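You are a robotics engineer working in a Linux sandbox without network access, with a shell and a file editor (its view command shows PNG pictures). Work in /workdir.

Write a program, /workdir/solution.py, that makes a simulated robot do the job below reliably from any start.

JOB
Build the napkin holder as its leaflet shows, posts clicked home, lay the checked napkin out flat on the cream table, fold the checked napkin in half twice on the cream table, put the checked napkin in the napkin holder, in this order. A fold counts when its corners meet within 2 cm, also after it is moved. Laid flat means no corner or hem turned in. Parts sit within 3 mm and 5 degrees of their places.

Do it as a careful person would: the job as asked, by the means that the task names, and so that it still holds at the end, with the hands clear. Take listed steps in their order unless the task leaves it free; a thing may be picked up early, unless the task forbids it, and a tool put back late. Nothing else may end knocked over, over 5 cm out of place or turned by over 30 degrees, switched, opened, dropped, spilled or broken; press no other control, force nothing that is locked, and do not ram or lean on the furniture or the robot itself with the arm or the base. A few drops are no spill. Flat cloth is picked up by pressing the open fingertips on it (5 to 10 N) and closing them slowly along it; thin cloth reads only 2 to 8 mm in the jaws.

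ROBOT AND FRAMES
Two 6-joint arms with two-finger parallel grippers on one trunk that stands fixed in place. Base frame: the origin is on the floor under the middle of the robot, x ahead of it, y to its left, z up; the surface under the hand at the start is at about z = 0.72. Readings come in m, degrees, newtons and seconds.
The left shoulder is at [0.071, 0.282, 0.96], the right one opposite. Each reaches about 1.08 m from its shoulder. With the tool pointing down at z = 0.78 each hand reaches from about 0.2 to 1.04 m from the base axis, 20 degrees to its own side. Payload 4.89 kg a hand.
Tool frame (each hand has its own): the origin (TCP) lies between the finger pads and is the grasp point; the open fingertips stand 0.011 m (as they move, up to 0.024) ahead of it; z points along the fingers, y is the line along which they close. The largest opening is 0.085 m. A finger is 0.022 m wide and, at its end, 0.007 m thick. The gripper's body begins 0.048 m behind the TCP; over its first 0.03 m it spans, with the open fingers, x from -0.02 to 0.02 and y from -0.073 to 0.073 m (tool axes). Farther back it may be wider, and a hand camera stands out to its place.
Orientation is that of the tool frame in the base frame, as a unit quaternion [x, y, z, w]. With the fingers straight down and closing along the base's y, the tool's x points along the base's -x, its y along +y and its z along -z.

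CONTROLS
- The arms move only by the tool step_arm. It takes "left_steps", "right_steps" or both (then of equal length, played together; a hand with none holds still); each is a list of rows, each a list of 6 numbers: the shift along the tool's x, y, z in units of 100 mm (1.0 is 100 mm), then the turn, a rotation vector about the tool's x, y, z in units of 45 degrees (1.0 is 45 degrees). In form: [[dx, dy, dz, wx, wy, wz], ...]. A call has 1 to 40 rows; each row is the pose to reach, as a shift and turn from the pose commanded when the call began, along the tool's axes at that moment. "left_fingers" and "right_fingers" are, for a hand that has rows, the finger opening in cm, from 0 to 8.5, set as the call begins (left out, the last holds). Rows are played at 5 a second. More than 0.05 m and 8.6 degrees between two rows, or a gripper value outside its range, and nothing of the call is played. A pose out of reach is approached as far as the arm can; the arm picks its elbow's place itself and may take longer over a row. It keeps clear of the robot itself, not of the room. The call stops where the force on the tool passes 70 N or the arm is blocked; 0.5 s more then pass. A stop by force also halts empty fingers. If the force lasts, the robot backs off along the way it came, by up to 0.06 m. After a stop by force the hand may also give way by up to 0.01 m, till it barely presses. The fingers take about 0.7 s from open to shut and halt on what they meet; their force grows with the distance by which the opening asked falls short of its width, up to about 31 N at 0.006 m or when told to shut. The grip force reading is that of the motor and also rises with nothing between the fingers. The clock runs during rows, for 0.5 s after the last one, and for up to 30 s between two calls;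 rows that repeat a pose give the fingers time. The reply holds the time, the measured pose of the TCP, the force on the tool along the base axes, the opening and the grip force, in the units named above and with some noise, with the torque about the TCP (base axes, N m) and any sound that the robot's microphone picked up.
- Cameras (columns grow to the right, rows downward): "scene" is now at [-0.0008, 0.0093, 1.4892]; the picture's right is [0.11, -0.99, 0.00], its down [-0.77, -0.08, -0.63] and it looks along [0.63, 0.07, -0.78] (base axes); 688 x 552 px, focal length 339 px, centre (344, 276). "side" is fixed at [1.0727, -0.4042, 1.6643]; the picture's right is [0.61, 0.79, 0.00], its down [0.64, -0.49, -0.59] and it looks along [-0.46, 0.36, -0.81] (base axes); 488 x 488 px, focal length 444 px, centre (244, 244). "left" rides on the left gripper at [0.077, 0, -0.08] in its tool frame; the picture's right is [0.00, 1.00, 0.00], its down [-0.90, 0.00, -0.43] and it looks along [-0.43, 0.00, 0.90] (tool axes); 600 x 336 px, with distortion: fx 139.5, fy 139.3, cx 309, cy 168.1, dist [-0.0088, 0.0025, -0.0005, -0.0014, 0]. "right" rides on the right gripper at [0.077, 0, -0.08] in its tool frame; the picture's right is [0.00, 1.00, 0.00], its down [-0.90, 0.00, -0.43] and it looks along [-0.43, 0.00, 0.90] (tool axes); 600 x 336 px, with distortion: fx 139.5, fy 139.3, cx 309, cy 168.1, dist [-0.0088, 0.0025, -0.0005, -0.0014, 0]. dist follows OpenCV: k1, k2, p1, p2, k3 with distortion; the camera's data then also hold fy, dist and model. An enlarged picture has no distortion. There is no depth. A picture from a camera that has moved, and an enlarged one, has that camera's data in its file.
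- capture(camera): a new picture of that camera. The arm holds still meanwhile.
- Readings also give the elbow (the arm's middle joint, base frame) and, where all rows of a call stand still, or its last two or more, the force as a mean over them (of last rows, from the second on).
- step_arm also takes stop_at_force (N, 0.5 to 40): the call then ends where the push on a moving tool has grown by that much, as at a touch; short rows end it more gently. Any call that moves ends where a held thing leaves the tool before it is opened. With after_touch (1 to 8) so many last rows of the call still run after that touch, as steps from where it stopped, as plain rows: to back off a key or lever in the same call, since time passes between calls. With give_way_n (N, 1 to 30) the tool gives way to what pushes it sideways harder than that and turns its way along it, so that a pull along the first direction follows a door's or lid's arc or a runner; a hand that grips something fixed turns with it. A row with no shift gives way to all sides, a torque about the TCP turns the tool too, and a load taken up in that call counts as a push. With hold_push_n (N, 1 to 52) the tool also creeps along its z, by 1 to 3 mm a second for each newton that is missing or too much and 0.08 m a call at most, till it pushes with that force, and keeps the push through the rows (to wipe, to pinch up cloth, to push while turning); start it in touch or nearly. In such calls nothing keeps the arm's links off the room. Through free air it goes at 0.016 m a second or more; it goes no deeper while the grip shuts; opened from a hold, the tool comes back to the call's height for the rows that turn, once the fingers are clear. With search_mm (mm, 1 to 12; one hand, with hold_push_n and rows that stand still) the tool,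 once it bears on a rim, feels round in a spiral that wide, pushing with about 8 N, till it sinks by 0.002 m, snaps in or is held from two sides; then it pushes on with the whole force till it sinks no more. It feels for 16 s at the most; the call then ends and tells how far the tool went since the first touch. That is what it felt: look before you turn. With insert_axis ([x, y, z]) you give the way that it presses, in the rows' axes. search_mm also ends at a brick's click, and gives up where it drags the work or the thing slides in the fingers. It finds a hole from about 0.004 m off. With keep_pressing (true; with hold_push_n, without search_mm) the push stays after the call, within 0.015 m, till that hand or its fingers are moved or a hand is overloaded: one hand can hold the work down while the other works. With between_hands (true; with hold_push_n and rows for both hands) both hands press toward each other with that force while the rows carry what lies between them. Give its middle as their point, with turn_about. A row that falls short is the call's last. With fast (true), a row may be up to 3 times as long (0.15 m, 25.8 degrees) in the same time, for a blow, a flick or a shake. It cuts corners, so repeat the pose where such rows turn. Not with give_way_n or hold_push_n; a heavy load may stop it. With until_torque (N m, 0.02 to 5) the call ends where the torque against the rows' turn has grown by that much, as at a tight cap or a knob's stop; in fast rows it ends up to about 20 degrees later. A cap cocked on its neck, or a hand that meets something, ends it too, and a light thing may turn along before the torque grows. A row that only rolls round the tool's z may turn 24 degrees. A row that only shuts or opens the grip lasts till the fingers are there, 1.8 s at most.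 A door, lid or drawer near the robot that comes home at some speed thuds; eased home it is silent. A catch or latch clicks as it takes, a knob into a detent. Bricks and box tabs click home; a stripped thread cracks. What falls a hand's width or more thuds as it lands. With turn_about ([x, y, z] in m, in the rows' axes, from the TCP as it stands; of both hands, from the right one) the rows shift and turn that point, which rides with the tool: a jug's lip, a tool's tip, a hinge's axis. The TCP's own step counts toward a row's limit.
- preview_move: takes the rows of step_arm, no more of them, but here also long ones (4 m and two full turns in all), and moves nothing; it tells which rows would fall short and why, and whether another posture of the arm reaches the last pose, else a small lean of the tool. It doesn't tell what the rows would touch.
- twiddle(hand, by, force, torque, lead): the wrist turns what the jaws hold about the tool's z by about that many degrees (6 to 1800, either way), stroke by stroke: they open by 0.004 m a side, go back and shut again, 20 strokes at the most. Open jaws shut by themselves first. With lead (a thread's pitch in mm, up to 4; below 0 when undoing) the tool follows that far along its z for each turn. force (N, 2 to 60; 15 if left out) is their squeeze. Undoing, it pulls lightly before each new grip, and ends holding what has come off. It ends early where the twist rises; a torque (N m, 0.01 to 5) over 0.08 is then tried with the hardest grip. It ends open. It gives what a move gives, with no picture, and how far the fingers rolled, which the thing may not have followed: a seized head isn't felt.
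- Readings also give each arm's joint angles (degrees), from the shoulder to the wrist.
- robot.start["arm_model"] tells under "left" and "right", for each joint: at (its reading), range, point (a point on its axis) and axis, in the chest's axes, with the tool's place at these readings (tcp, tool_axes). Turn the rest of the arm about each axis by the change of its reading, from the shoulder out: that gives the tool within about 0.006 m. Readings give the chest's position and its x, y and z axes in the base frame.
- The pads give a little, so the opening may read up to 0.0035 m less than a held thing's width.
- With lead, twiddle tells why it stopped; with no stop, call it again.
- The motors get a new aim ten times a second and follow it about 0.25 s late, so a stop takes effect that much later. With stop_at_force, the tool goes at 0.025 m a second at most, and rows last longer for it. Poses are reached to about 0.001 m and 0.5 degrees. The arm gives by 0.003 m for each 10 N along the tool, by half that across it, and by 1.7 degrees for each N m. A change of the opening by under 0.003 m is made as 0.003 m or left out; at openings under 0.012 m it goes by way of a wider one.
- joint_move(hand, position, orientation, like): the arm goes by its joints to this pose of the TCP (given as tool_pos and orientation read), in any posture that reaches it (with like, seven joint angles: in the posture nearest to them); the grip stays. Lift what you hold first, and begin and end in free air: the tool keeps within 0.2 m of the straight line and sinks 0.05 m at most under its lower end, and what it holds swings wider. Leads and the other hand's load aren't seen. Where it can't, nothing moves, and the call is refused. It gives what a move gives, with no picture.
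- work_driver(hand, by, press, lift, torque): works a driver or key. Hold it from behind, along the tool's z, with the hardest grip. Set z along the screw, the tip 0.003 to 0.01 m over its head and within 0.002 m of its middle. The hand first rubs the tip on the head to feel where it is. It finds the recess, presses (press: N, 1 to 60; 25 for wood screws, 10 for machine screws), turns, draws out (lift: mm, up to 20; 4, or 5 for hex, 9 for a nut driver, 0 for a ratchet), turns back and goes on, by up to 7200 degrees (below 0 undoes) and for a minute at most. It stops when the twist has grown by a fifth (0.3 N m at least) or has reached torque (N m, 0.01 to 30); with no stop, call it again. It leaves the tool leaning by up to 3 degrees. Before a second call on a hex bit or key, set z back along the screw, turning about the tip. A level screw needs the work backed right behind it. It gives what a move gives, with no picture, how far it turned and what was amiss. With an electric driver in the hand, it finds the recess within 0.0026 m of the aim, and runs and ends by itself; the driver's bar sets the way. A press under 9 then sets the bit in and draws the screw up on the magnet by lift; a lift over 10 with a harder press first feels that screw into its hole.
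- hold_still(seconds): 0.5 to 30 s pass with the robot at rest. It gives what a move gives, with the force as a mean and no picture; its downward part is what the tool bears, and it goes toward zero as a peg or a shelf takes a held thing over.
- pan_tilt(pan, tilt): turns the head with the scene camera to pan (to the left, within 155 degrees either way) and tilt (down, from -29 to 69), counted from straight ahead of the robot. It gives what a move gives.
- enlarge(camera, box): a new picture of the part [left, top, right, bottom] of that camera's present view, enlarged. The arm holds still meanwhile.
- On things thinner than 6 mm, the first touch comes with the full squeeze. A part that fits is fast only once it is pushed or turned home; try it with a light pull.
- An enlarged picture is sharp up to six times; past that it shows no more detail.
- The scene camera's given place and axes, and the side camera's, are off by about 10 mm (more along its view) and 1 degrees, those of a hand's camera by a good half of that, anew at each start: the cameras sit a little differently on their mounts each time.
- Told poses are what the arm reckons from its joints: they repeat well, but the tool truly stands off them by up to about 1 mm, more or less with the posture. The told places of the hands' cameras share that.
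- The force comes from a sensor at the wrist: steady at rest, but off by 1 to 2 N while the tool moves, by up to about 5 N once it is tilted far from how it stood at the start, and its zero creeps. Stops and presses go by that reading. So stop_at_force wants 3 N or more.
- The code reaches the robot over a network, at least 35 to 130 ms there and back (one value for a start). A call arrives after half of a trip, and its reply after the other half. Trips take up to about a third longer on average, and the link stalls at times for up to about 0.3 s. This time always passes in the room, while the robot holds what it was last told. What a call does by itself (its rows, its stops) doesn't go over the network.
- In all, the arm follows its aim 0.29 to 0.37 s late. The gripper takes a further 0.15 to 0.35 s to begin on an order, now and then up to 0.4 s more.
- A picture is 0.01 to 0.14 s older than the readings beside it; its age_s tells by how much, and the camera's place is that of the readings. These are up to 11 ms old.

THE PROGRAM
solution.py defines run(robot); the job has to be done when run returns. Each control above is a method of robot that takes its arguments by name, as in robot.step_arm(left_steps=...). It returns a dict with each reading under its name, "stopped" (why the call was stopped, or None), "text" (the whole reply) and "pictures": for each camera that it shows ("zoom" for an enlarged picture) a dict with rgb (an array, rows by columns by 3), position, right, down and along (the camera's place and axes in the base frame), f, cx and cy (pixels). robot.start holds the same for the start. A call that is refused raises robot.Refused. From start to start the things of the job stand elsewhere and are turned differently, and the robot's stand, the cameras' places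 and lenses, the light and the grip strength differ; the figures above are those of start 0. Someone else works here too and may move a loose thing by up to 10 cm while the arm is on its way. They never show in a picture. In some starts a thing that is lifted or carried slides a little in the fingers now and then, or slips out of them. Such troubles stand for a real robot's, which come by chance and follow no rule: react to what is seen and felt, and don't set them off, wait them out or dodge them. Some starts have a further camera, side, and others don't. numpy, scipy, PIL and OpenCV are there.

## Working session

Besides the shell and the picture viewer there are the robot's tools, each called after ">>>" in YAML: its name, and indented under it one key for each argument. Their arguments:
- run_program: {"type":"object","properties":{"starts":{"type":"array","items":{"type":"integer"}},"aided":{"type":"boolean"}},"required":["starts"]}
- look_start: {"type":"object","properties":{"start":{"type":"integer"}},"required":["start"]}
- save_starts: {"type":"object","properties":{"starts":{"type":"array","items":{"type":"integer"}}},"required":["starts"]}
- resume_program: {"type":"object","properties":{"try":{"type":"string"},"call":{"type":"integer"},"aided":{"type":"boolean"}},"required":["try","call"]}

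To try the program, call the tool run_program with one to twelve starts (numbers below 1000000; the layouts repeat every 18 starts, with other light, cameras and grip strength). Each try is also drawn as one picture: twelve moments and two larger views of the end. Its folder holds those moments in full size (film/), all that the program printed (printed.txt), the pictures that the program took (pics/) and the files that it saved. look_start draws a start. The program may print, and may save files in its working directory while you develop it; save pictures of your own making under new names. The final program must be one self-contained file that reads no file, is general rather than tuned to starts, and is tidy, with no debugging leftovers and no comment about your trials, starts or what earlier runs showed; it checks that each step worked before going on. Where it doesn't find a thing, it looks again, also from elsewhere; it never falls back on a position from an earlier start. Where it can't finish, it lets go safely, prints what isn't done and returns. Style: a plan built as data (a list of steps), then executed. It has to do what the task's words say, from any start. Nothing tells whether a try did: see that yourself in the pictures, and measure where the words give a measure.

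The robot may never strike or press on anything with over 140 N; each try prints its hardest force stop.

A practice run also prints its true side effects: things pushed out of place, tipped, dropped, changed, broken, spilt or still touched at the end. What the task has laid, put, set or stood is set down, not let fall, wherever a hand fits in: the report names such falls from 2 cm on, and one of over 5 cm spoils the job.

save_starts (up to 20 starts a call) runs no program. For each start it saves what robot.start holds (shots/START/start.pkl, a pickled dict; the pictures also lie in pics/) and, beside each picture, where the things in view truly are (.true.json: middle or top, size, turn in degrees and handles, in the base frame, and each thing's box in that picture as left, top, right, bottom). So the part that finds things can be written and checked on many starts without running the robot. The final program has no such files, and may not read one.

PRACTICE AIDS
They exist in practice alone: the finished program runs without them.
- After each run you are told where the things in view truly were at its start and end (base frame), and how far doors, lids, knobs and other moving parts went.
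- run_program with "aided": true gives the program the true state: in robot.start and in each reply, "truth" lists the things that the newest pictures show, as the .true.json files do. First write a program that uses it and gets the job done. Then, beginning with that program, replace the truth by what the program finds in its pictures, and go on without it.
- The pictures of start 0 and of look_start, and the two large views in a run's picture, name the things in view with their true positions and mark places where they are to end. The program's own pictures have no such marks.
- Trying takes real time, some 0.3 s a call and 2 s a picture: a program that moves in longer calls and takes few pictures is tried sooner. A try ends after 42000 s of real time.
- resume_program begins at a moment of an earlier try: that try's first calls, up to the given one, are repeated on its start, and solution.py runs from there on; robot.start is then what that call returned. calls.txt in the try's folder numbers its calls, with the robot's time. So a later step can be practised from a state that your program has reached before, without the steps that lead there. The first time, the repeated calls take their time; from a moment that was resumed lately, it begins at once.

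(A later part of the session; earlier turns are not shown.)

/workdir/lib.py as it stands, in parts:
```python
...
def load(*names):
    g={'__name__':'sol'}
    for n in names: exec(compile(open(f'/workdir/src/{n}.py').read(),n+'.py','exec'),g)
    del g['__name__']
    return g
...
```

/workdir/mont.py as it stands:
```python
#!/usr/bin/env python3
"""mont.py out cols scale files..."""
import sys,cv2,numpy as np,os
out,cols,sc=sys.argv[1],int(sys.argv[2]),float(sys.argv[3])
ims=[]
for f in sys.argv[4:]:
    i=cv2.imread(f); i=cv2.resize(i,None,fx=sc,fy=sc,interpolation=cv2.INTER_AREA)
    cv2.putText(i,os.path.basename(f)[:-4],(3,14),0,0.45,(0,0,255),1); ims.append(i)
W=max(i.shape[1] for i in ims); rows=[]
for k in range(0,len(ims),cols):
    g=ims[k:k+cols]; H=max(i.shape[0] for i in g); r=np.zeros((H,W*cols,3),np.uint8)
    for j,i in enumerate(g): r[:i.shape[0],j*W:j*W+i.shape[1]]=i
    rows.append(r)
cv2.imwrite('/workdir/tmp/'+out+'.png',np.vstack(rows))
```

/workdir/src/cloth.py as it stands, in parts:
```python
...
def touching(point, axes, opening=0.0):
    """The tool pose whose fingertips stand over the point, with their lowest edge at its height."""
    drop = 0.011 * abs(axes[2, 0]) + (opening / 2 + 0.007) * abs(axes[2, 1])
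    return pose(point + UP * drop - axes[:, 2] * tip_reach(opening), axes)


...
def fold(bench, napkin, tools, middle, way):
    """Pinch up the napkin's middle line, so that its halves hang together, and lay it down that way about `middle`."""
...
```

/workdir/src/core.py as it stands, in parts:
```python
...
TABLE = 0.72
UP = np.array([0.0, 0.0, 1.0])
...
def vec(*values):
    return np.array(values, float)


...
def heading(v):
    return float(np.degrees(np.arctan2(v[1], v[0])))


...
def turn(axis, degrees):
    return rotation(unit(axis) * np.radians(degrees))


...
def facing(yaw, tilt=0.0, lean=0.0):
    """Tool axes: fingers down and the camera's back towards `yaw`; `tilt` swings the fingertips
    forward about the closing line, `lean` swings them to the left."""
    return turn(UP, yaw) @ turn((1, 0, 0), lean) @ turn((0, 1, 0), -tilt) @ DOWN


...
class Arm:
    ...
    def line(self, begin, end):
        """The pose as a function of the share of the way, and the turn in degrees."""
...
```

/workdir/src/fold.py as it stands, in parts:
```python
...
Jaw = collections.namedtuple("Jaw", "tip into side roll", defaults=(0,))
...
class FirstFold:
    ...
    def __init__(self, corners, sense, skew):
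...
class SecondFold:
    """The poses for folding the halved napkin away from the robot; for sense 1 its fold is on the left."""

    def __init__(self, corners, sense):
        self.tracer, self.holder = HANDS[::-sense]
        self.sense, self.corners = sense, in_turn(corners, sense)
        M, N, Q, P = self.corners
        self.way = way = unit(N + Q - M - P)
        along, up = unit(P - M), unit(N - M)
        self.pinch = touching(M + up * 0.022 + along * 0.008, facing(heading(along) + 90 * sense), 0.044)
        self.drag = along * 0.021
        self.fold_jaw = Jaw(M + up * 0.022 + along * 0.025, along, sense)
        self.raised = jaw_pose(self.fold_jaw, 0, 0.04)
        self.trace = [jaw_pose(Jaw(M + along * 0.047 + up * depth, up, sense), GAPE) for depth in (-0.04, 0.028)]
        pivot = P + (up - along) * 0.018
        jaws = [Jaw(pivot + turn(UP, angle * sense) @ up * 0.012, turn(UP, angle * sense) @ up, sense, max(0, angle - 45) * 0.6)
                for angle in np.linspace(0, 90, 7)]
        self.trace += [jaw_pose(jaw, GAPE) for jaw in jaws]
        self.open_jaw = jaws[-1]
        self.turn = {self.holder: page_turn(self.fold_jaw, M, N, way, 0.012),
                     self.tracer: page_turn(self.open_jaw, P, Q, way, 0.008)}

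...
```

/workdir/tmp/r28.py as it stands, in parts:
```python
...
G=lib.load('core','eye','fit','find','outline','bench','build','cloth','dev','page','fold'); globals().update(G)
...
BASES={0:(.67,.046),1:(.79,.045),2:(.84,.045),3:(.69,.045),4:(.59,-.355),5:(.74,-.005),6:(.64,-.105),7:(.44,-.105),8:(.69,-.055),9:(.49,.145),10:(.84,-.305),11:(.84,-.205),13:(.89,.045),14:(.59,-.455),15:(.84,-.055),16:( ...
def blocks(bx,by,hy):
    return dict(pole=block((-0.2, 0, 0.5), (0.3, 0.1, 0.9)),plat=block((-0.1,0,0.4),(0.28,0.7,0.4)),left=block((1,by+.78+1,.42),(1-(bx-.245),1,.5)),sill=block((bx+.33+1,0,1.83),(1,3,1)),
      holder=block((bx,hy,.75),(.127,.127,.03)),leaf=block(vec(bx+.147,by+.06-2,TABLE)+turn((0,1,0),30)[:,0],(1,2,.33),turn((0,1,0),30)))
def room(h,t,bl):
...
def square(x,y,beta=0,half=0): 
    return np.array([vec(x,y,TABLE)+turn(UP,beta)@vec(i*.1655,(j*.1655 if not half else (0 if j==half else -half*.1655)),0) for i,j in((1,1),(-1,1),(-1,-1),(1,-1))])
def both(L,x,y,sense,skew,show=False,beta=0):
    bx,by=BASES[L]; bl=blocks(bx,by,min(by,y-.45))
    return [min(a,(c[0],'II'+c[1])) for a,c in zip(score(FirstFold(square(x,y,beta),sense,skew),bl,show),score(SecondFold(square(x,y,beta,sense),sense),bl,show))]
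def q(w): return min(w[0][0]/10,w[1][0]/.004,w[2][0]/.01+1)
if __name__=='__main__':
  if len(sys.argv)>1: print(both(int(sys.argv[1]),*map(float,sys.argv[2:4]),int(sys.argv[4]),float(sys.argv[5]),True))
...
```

```bash
cd /workdir && cat > tmp/ortho.py <<'E'
import pickle,numpy as np,cv2,sys
BASES={0:(.67,.046),1:(.79,.045),2:(.84,.045),3:(.69,.045),4:(.59,-.355),5:(.74,-.005),6:(.64,-.105),7:(.44,-.105),8:(.69,-.055),9:(.49,.145),10:(.84,-.305),11:(.84,-.205),13:(.89,.045),14:(.59,-.455),15:(.84,-.055),16:(.54,-.005)}
for L in map(int,sys.argv[1:]):
    p=pickle.load(open(f'/workdir/shots/{L}/start.pkl','rb'))['pictures']['scene']; bx,by=BASES[L]
    X,Y=np.meshgrid(bx+.5-np.arange(300)*.0027,by+.75-np.arange(680)*.0027,indexing='ij'); P=np.dstack([X,Y,X*0+.72])-p['position']
    z=P@p['along']; u=p['cx']+p['f']*(P@p['right'])/z; v=p['cy']+p['f']*(P@p['down'])/z
    im=cv2.remap(p['rgb'][:,:,::-1].copy(),u.astype('f'),v.astype('f'),cv2.INTER_LINEAR)
    for k in range(-2,5): r=int((.5-k*.1)/.0027); cv2.line(im,(0,r),(680,r),(0,0,255) if k==0 else (0,160,0),1)
    for k in range(-10,8): c=int((.75-k*.1)/.0027); cv2.line(im,(c,0),(c,300),(0,0,255) if k==0 else (0,160,0),1)
    cv2.imwrite(f'/workdir/tmp/L{L}.png',im)
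E
python3 tmp/ortho.py 7 9 16 4 14 6 0 3 8 5 10 13 && ./mont.py out 3 1.0 tmp/L{7,9,16,4,14,6,0,3,8,5,10,13}.png
```

```text
(no output)
```

View /workdir/tmp/out.png

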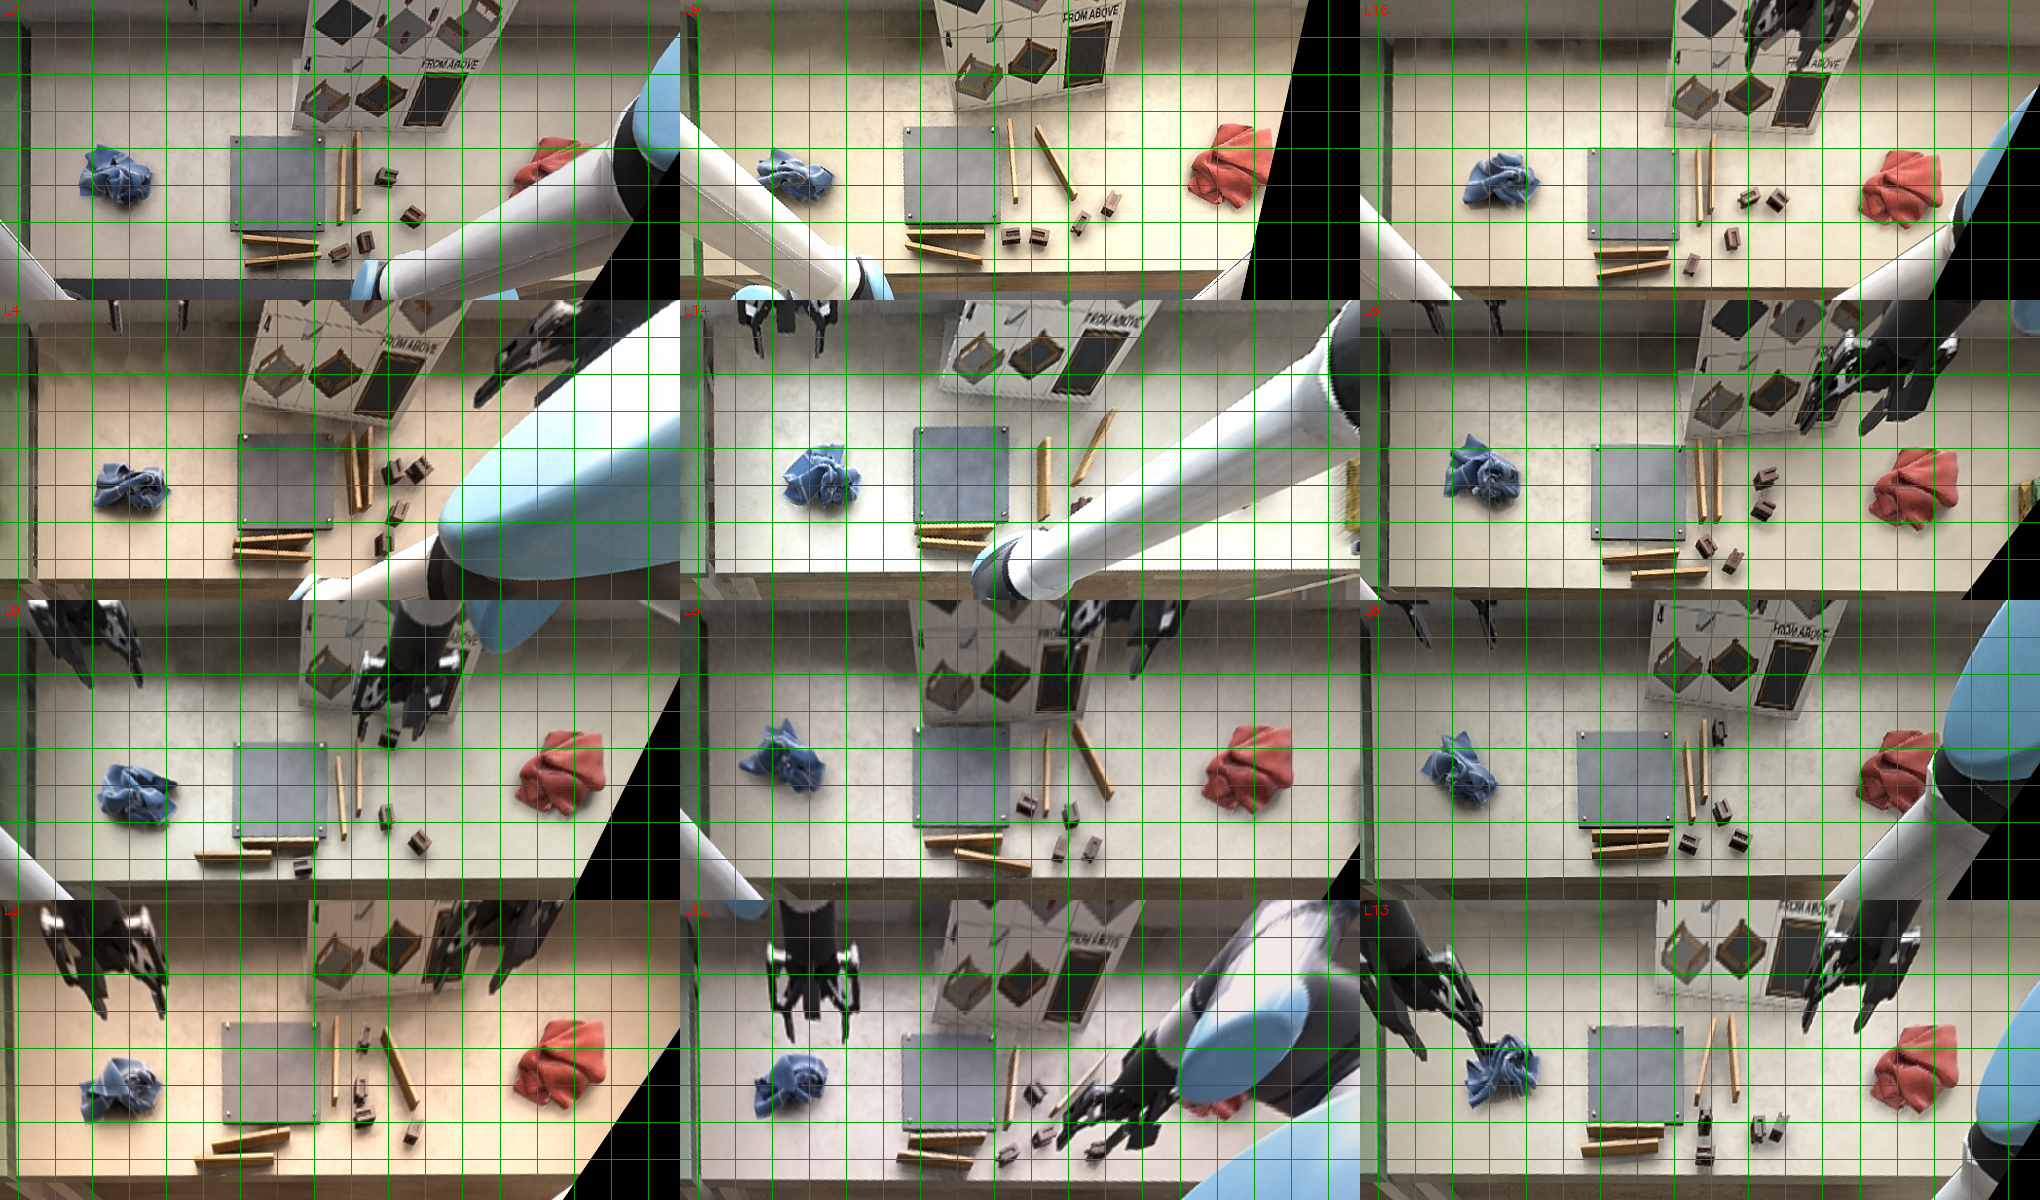

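```bash
cd /workdir && python3 - <<'E'
s=open('src/fold.py').read()
s=s.replace('''        self.pinch = touching(M + up * 0.022 + along * 0.008, facing(heading(along) + 90 * sense), 0.044)
        self.drag = along * 0.021
        self.fold_jaw = Jaw(M + up * 0.022 + along * 0.025, along, sense)''','''        self.pinch = touching(M + up * 0.022 + along * 0.008, facing(heading(along) - 84 * sense), 0.044)
        self.drag = along * 0.021
        self.fold_jaw = Jaw(M + up * 0.022 + along * 0.025, turn(UP, 6 * sense) @ along, -sense, 6)''')
s=s.replace("def __init__(self, corners, sense):","def __init__(self, corners, sense, pivot_by):")
s=s.replace("max(0, angle - 45) * 0.6)\n                for angle in np.linspace(0, 90, 7)]","max(0, angle - 60) * 0.8)\n                for angle in np.linspace(0, pivot_by, 7)]")
open('src/fold.py','w').write(s)
s=open('tmp/r28.py').read()
s=s.replace("def blocks(bx,by,hy):","LEAF={7:(.15,-.04),9:(.2,.01),16:(.15,-.08),4:(.19,.08),14:(.24,.04),6:(.14,-.13),0:(.19,-.06),3:(.18,.09),8:(.2,-.02),5:(.22,-.08),10:(.17,.07),13:(.25,-.05)}\ndef blocks(bx,by,hy,lf):")
s=s.replace("vec(bx+.147,by+.06-2,TABLE)","vec(bx+lf[0],by+lf[1]+.01-2,TABLE)").replace("blocks(bx,by,min(by,y-.45))","blocks(bx,by,max(by-.48,min(by,y-.45)),LEAF.get(L,(.16,.05)))")
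s=s.replace("def both(L,x,y,sense,skew,show=False,beta=0):","def both(L,x,y,sense,skew,show=False,beta=0,pivot=105):").replace("SecondFold(square(x,y,beta,sense),sense)","SecondFold(square(x,y,beta,sense),sense,pivot)")
s=s[:s.index("if __name__")]+'''
def q(w): return min(w[0][0]/10,(w[1][0]+.006)/.008,w[2][0]/.02+1)
if __name__=='__main__':
  if len(sys.argv)>4: print(both(int(sys.argv[1]),*map(float,sys.argv[2:4]),int(sys.argv[4]),float(sys.argv[5]),True))
  else:
    G['jaw_pose'].__globals__['LEAN']=float(sys.argv[1]); skew=float(sys.argv[2]); pivot=float(sys.argv[3])
    for L,(bx,by) in BASES.items():
      out=[]
      for sense in (1,-1):
        res=[]
        for x in np.arange(max(.48,bx-.245+.175),max(min(bx+.15,.72),bx-.245+.181),.03):
          for y in np.arange(by-.06,by+.33,.03):
              lf=LEAF.get(L,(.16,.05))
              if x+.18>bx+lf[0] and y-.18<by+lf[1]: continue
              w=both(L,x,y,sense,skew,pivot=pivot); res.append((q(w),round(x,2),round(y,2),w))
        res.sort(key=lambda r:-r[0]); out.append((res[0][0],f"{L} {sense} n={len([r for r in res if r[0]>.7])} "+str(res[0][1:]).replace('np.float64','').replace('(','').replace(')','').replace("'",'')))
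      print(' || '.join(o[1] for o in sorted(out,reverse=True)))
'''
open('tmp/r28.py','w').write(s)
E
python3 tmp/r28.py 47 70 105 & python3 tmp/r28.py 40 70 105 > tmp/o2.txt; wait; echo; cat tmp/o2.txt
```

```text
0 1 n=9 0.66, 0.05, [14, II5r, 0.005, 4, 0.014, II1plat] || 0 -1 n=1 0.63, -0.01, [9, II5l, 0.005, 4, -0.004, 3holder]
1 1 n=5 0.72, 0.04, [14, II5r, 0.005, 4, 0.041, II10holder] || 1 -1 n=1 0.72, -0.02, [9, II5l, 0.005, 4, 0.007, 7holder]
2 1 n=5 0.77, 0.08, [17, II1l, 0.005, 4, 0.038, II10holder] || 2 -1 n=1 0.77, -0.02, [9, II5l, 0.005, 4, 0.007, 7holder]
3 1 n=12 0.65, 0.04, [14, II5r, 0.005, 4, 0.009, II1plat] || 3 -1 n=2 0.62, -0.02, [9, II5l, 0.005, 4, -0.0, 12plat]
4 -1 n=0 0.58, -0.12, [11, II1r, 0.005, 4, -0.01, 12plat] || 4 1 n=0 0.58, -0.15, [0, II4r, 0.005, 4, -0.026, 12plat]
5 1 n=8 0.67, 0.05, [15, II5r, 0.005, 4, 0.02, II1plat] || 5 -1 n=6 0.67, -0.06, [17, II5l, 0.005, 4, 0.008, 7holder]
6 1 n=11 0.66, 0.05, [14, II5r, 0.005, 4, 0.014, II1plat] || 6 -1 n=5 0.63, -0.04, [14, II5l, 0.005, 4, 0.003, II1plat]
7 -1 n=0 0.54, 0.11, [-5, II4l, 0.005, 4, -0.033, II10leaf] || 7 1 n=0 0.57, 0.16, [-1, II1l, -0.015, 3, -0.043, II10leaf]
8 1 n=20 0.65, 0.06, [17, II5r, 0.005, 4, 0.011, II1plat] || 8 -1 n=14 0.65, -0.08, [17, II1r, 0.005, 4, 0.008, 7holder]
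9 -1 n=0 0.51, 0.08, [-9, II3l, 0.005, 4, -0.041, 1pole] || 9 1 n=0 0.51, 0.08, [9, 1l, -0.023, 3, -0.072, II1pole]
10 -1 n=3 0.77, -0.09, [14, II1r, 0.005, 4, 0.009, 7holder] || 10 1 n=0 0.77, -0.0, [4, 12l, 0.005, 4, -0.026, 5left]
11 -1 n=4 0.77, -0.09, [15, II1r, 0.005, 4, 0.009, 7holder] || 11 1 n=3 0.77, 0.03, [12, II5r, 0.005, 4, 0.012, 3left]
13 1 n=0 0.82, -0.02, [-90, 11l, 0.005, 4, 0.029, II6holder] || 13 -1 n=0 0.82, -0.02, [-90, 12r, 0.005, 4, 0.007, 7holder]
14 -1 n=0 0.61, -0.21, [1, II1r, -0.004, 6, 0.003, II10left] || 14 1 n=0 0.64, -0.12, [1, II4r, 0.005, 4, -0.076, 4left]
15 1 n=5 0.77, 0.06, [16, II5r, 0.005, 4, 0.039, II10holder] || 15 -1 n=4 0.77, -0.08, [15, II1r, 0.005, 4, 0.009, 7holder]
16 1 n=0 0.57, 0.14, [4, II1l, -0.005, 3, -0.016, II1pole] || 16 -1 n=0 0.6, 0.12, [0, II4l, 0.005, 4, -0.021, II10leaf]

0 1 n=0 0.6, -0.01, [11, II5r, -0.007, 4, 0.02, 12plat] || 0 -1 n=0 0.6, -0.01, [15, II5l, -0.007, 4, 0.022, 12plat]
1 1 n=0 0.72, -0.02, [11, II5r, -0.007, 4, 0.04, 7leaf] || 1 -1 n=0 0.72, -0.02, [15, II5l, -0.007, 4, 0.024, 3holder]
2 1 n=0 0.77, 0.02, [13, 12l, -0.007, 4, 0.047, 12leaf] || 2 -1 n=0 0.77, -0.02, [13, 12r, -0.007, 4, 0.024, 3holder]
3 1 n=0 0.62, -0.02, [11, II5r, -0.007, 4, 0.028, II1plat] || 3 -1 n=0 0.62, -0.02, [15, II5l, -0.007, 4, 0.024, 3holder]
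4 1 n=0 0.58, -0.18, [-1, II4r, -0.007, 4, 0.006, 12plat] || 4 -1 n=0 0.55, -0.15, [9, II1r, -0.007, 4, -0.013, II1pole]
5 1 n=0 0.67, -0.06, [4, II5r, -0.007, 4, 0.044, II1plat] || 5 -1 n=0 0.67, -0.06, [21, II1r, -0.007, 4, 0.024, 3holder]
6 1 n=0 0.57, -0.13, [-1, II4r, -0.007, 4, 0.005, 12plat] || 6 -1 n=0 0.57, -0.16, [5, II1r, -0.007, 4, 0.007, II1pole]
7 1 n=0 0.54, 0.14, [11, II1l, -0.007, 4, -0.022, II1pole] || 7 -1 n=0 0.54, 0.08, [0, II5l, -0.007, 4, -0.026, 1pole]
8 1 n=0 0.62, -0.08, [0, II5r, -0.007, 4, 0.022, II1plat] || 8 -1 n=0 0.62, -0.12, [14, II1r, -0.007, 4, 0.024, 3holder]
9 -1 n=0 0.51, 0.12, [-4, II3l, -0.007, 4, -0.014, 1pole] || 9 1 n=0 0.51, 0.08, [10, 1l, -0.007, 4, -0.052, II1pole]
10 1 n=0 0.77, -0.0, [2, 12l, -0.007, 4, -0.016, 3left] || 10 -1 n=0 0.77, -0.21, [-1, II1r, -0.007, 4, 0.041, 7holder]
11 1 n=0 0.77, 0.01, [8, 12l, -0.007, 4, 0.047, 3left] || 11 -1 n=0 0.77, -0.2, [1, II1r, -0.007, 4, 0.035, 7leaf]
13 1 n=0 0.82, -0.02, [-90, 11l, -0.007, 4, 0.044, II6holder] || 13 -1 n=0 0.82, -0.02, [-90, 11r, -0.007, 4, 0.024, 3holder]
14 -1 n=0 0.61, -0.18, [1, II1r, -0.007, 4, -0.004, II10left] || 14 1 n=0 0.55, -0.21, [-10, 12r, -0.007, 4, -0.031, 3left]
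15 1 n=0 0.77, 0.01, [8, 12l, -0.007, 4, 0.047, 12leaf] || 15 -1 n=0 0.77, -0.12, [13, II1r, -0.007, 4, 0.024, 3holder]
16 1 n=0 0.57, 0.12, [15, II1l, -0.007, 4, -0.015, II10leaf] || 16 -1 n=0 0.57, 0.18, [0, II4l, -0.007, 4, 0.006, 12plat]
```

```bash
cd /workdir && for s in 28 32 22; do echo == $s; grep -E ">> (cloth|two|one|fold|STEP (fold|put))" runs/032_start$s/log.txt | cut -c7-175 | sed -e 's/box=[^ ]* //' -e 's/ top=[^ ]* //' | head -42; done
```

```text
== 28
cloth 62 #263 a=0.175 open=0.16 d=[128, 144, 121, 118, 33, 237] z=[15, 2, 45, 1]
one [('l', [0.81, 0.182], -40, 0)]
cloth 63 #274 a=0.270 open=0.26 d=[66, 294, 145, 205, 341, 172] z=[1, 1, 1, 4]
two [('l', [0.753, 0.044], -93, 0), ('r', [0.787, -0.031], 84, 28)]
cloth 64 #290 a=0.269 open=0.26 d=[81, 190, 49, 218, 265, 144] z=[1, 3, 1, 16]
two [('l', [0.923, 0.044], -83, 28), ('r', [0.718, -0.087], 112, 0)]
cloth 65 #306 a=0.225 open=0.22 d=[51, 159, 67, 189, 176, 188] z=[5, 1, 22, 10]
two [('l', [0.871, 0.135], -36, 0), ('r', [0.891, -0.093], 13, 0)]
cloth 66 #322 a=0.269 open=0.26 d=[45, 285, 169, 181, 305, 184] z=[1, 0, 1, 1]
two [('l', [0.867, 0.149], -172, 0), ('r', [0.802, -0.087], 123, 0)]
cloth 67 #338 a=0.487 open=0.46 d=[63, 241, 209, 195, 271, 220] z=[9, 24, 5, 3]
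two [('l', [0.861, 0.149], -152, 0), ('r', [0.712, 0.002], 96, 0)]
cloth 68 #354 a=0.528 open=0.49 d=[116, 213, 202, 140, 252, 210] z=[3, 4, 1, 3]
two [('l', [0.761, 0.112], -162, 0), ('r', [0.676, -0.002], 88, 28)]
cloth 69 #370 a=0.779 gap=0.107 sq=1 open=0.73 d=[243, 160, 229, 322, 345, 310] z=[1, 20, 19, 4]
cloth 70 #446 a=0.730 gap=0.097 sq=1 open=0.72CUT d=[240, 170, 230, 321, 362, 294] z=[1, 26, 1, 2]
cloth 71 #448 a=0.774 gap=0.097 sq=1 open=0.72 d=[240, 170, 230, 321, 362, 294] z=[1, 26, 1, 2]
two [('l', [0.734, 0.26], -120, 0), ('r', [0.788, 0.005], 140, 0)]
cloth 72 #464 a=0.964 gap=0.051 sq=1 open=0.9 d=[249, 320, 278, 213, 375, 366] z=[29, 23, 1, 9]
cloth 73 #504 a=1.013 gap=0.028 sq=1 open=0.95 d=[323, 326, 297, 312, 470, 417] z=[9, 18, 1, 22]
cloth 74 #514 a=1.032 gap=0.003 sq=1 open=0.97 d=[323, 326, 329, 329, 469, 456] z=[9, 18, 1, 1]
STEP fold the napkin in half 3070
cloth 75 #517 a=1.020 gap=0.005 sq=1 open=0.97 d=[323, 326, 329, 329, 469, 456] z=[9, 18, 1, 1]
fold [('l', [0.794, 0.124], -87, 0), ('r', [0.805, -0.143], 93, 0)]
cloth 76 #533 a=0.498 open=0.47 d=[61, 302, 3, 332, 334, 300] z=[1, 1, 4, 3]
STEP fold the napkin in half again 3197
cloth 77 #535 a=0.501 open=0.47 d=[61, 302, 3, 332, 334, 300] z=[1, 1, 4, 3]
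fold [('r', [0.735, 0.019], 0, 0)]
cloth 78 #549 a=0.249 open=0.25 d=[52, 47, 9, 36, 43, 46] z=[40, 1, 0, 8]
STEP put the napkin in the holder 3291
cloth 80 #555 a=0.248 open=0.25 d=[52, 47, 9, 36, 43, 46] z=[40, 1, 0, 8]
cloth 81 #568 a=0.245 open=0.25 d=[61, 49, 14, 38, 37, 37] z=[29, 13, 13, 19]
== 32
cloth 58 #242 a=0.243 open=0.24 d=[135, 120, 195, 122, 180, 222] z=[3, 6, 1, 2]
one [('l', [0.647, -0.099], 35, 0)]
cloth 59 #255 a=0.513 open=0.49 d=[124, 289, 222, 247, 375, 241] z=[1, 3, 26, 1]
two [('l', [0.553, 0.084], 34, 0), ('r', [0.691, -0.061], 127, 0)]
cloth 60 #271 a=0.757 gap=0.080 sq=1 open=0.72 d=[251, 329, 302, 218, 419, 348] z=[1, 2, 1, 3]
cloth 61 #371 a=0.951 gap=0.020 sq=1 open=0.91 d=[295, 335, 319, 309, 451, 436] z=[-17, 3, 1, 9]
cloth 62 #392 a=1.020 gap=0.016 sq=1 open=0.98 d=[324, 329, 331, 321, 457, 464] z=[-19, 3, 1, 10]
cloth 63 #402 a=1.012 gap=0.024 sq=1 open=0.97 d=[322, 327, 328, 318, 451, 461] z=[-33, 3, 1, 10]
two [('l', [0.4, 0.085], -106, 0), ('r', [0.521, -0.149], 164, 0)]
cloth 64 #418 a=0.918 gap=0.055 sq=1 open=0.87 d=[262, 204, 251, 332, 364, 367] z=[8, 2, 6, 1]
cloth 65 #462 a=1.029 gap=0.014 sq=1 open=0.97 d=[317, 317, 332, 335, 468, 451] z=[8, 9, 1, 1]
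cloth 66 #470 a=1.029 gap=0.010 sq=1 open=0.99 d=[321, 318, 331, 334, 468, 454] z=[8, 8, 1, 1]
STEP fold the napkin in half 1731
cloth 67 #472 a=1.028 gap=0.012 sq=1 open=0.99 d=[321, 318, 331, 334, 468, 454] z=[8, 8, 1, 1]
cloth 68 #474 a=1.030 gap=0.011 sq=1 open=0.99 d=[321, 318, 331, 334, 468, 454] z=[8, 8, 1, 1]
cloth 69 #502 a=1.025 gap=0.015 sq=1 open=0.98 d=[319, 324, 337, 333, 477, 450] z=[1, 7, 1, 1]
cloth 70 #512 a=1.033 gap=0.013 sq=1 open=1.0 d=[323, 322, 336, 336, 477, 455] z=[1, 7, 1, 1]
cloth 71 #522 a=1.034 gap=0.011 sq=1 open=1.0 d=[323, 323, 336, 336, 477, 455] z=[1, 7, 1, 1]
STEP fold the napkin in half 1926
cloth 72 #525 a=1.035 gap=0.012 sq=1 open=1.0 d=[323, 323, 336, 336, 477, 455] z=[1, 7, 1, 1]
fold [('l', [0.67, 0.144], -91, 0), ('r', [0.668, -0.124], 89, 0)]
cloth 73 #541 a=0.528 open=0.5 d=[23, 324, 8, 335, 342, 317] z=[1, 14, 2, 1]
STEP fold the napkin in half again 2100
cloth 74 #543 a=0.528 open=0.5 d=[23, 324, 8, 335, 342, 317] z=[1, 14, 2, 1]
fold [('r', [0.657, -0.026], 0, 0)]
cloth 75 #555 a=0.270 open=0.26 d=[49, 31, 24, 45, 69, 19] z=[1, 20, 1, 1]
cloth 76 #557 a=0.271 open=0.26 d=[49, 31, 24, 45, 69, 19] z=[1, 20, 1, 1]
two [('l', [0.661, 0.06], -59, 15), ('r', [0.683, -0.066], 47, 0)]
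cloth 77 #573 a=0.487 open=0.46 d=[70, 220, 126, 292, 182, 341] z=[3, 5, 1, 1]
two [('l', [0.621, 0.035], -151, 0), ('r', [0.435, -0.028], 73, 15)]
cloth 78 #589 a=0.617 gap=0.161 sq=0 open=0.57 d=[45, 281, 223, 243, 238, 266] z=[11, 3, 1, 1]
two [('l', [0.484, -0.06], -76, 15), ('r', [0.658, -0.154], 27, 0)]
cloth 79 #605 a=0.435 open=0.41 d=[67, 241, 167, 227, 215, 285] z=[1, 14, 4, 13]
two [('l', [0.667, 0.053], -39, 0), ('r', [0.453, -0.023], -62, 15)]
cloth 80 #621 a=0.481 open=0.46 d=[66, 292, 188, 237, 299, 191] z=[14, 28, 1, 7]
two [('l', [0.534, -0.018], -72, 0), ('r', [0.692, -0.177], 174, 0)]
cloth 81 #637 a=0.461 open=0.44 d=[70, 288, 257, 255, 245, 227] z=[1, 1, 21, 13]
two [('l', [0.499, 0.001], -68, 0), ('r', [0.693, -0.133], 154, 0)]
cloth 82 #653 a=0.420 open=0.39 d=[69, 266, 139, 211, 217, 232] z=[31, 2, 11, 33]
two [('l', [0.683, 0.089], -171, 0), ('r', [0.561, 0.013], 71, 15)]
cloth 83 #669 a=0.493 open=0.47 d=[113, 273, 159, 237, 345, 217] z=[1, 3, 1, 20]
two [('l', [0.473, 0.008], -100, 28), ('r', [0.452, -0.095], 144, 0)]
== 22
cloth 63 #258 a=0.188 open=0.19 d=[112, 182, 58, 118, 99, 219] z=[8, 3, 24, 1]
one [('l', [0.561, 0.128], 45, 0)]
cloth 64 #269 a=0.446 open=0.43 d=[114, 321, 38, 248, 281, 285] z=[1, 1, 1, 8]
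two [('l', [0.68, 0.117], -50, 0), ('r', [0.666, -0.143], 50, 0)]
cloth 65 #285 a=0.613 gap=0.161 sq=0 open=0.58 d=[311, 302, 42, 294, 258, 300] z=[2, 1, 1, 9]
two [('l', [0.717, 0.184], -35, 0), ('r', [0.5, 0.098], 71, 15)]
cloth 66 #301 a=0.524 open=0.5 d=[198, 236, 173, 258, 253, 355] z=[10, 1, 1, 1]
two [('l', [0.475, 0.077], -132, 0), ('r', [0.463, -0.027], 92, 15)]
cloth 67 #317 a=0.581 open=0.55 d=[213, 327, 10, 233, 236, 320] z=[8, 1, 3, 9]
two [('l', [0.443, 0.165], -153, 0), ('r', [0.492, -0.019], 139, 0)]
cloth 68 #333 a=0.625 gap=0.112 sq=0 open=0.59 d=[132, 236, 268, 247, 252, 350] z=[12, 7, 2, 1]
two [('l', [0.47, 0.072], -106, 28), ('r', [0.472, -0.048], 145, 0)]
cloth 69 #349 a=0.644 gap=0.136 sq=0 open=0.61 d=[243, 173, 143, 254, 229, 308] z=[6, 4, 11, 1]
two [('l', [0.459, 0.178], -100, 0), ('r', [0.474, -0.023], 137, 0)]
cloth 70 #365 a=0.827 gap=0.062 sq=1 open=0.78 d=[180, 239, 313, 257, 327, 359] z=[5, 16, 1, 1]
cloth 71 #441 a=0.869 gap=0.051 sq=1 open=0.83 d=[258, 273, 318, 277, 339, 447] z=[29, 8, 0, 1]
cloth 72 #497 a=0.765 gap=0.090 sq=1 open=0.8 d=[274, 264, 313, 318, 406, 409] z=[1, -68, 1, 1]
two [('l', [0.452, 0.28], -143, 28), ('r', [0.407, 0.135], 128, 0)]
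cloth 73 #513 a=0.541 open=0.51 d=[138, 176, 100, 251, 173, 276] z=[15, 10, 1, 2]
two [('l', [0.478, 0.135], -98, 0), ('r', [0.468, 0.021], 126, 15)]
cloth 74 #529 a=0.475 open=0.45 d=[73, 209, 30, 198, 172, 229] z=[14, 8, 12, 1]
two [('l', [0.482, 0.104], -97, 0), ('r', [0.51, -0.004], 123, 15)]
cloth 75 #545 a=0.510 open=0.48 d=[199, 297, 34, 241, 242, 277] z=[11, 8, 22, 2]
two [('l', [0.476, 0.079], -84, 0), ('r', [0.538, -0.069], 148, 15)]
cloth 76 #561 a=0.512 open=0.48 d=[130, 168, 91, 211, 193, 236] z=[21, 28, 1, 1]
two [('l', [0.492, 0.096], -101, 0), ('r', [0.51, -0.016], 125, 15)]
cloth 77 #577 a=0.572 open=0.54 d=[243, 239, 55, 223, 251, 265] z=[14, 20, 14, 3]
cloth 78 #579 a=0.574 open=0.54 d=[243, 239, 55, 223, 251, 265] z=[14, 20, 14, 3]
two [('l', [0.483, 0.147], -107, 0), ('r', [0.517, -0.049], 139, 0)]
cloth 79 #595 a=0.561 open=0.54 d=[149, 134, 135, 201, 168, 253] z=[14, 9, 1, 0]
two [('l', [0.511, 0.104], -114, 15), ('r', [0.487, 0.002], 104, 0)]
cloth 80 #611 a=0.592 open=0.56 d=[226, 228, 59, 221, 239, 260] z=[14, 2, 29, 8]
two [('l', [0.519, 0.159], -130, 0), ('r', [0.514, -0.033], 133, 0)]
cloth 81 #627 a=0.582 open=0.55 d=[160, 166, 145, 239, 163, 306] z=[9, 9, 1, 8]
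two [('l', [0.517, 0.131], -140, 0), ('r', [0.487, 0.0], 88, 15)]
cloth 82 #643 a=0.595 open=0.56 d=[211, 229, 62, 213, 232, 265] z=[18, 4, 18, 16]
two [('l', [0.495, 0.183], -143, 0), ('r', [0.501, -0.013], 132, 0)]
cloth 83 #659 a=0.637 gap=0.097 sq=0 open=0.6 d=[147, 202, 151, 193, 199, 287] z=[10, 9, 1, 1]
two [('l', [0.506, 0.135], -135, 0), ('r', [0.488, -0.008], 107, 15)]
cloth 84 #675 a=0.668 gap=0.112 sq=0 open=0.63 d=[217, 244, 117, 225, 286, 281] z=[12, 10, 6, 13]
two [('l', [0.515, 0.166], -148, 0), ('r', [0.494, -0.03], 126, 0)]
cloth 85 #691 a=0.588 open=0.56 d=[139, 231, 122, 177, 210, 269] z=[12, 7, 2, 1]
```

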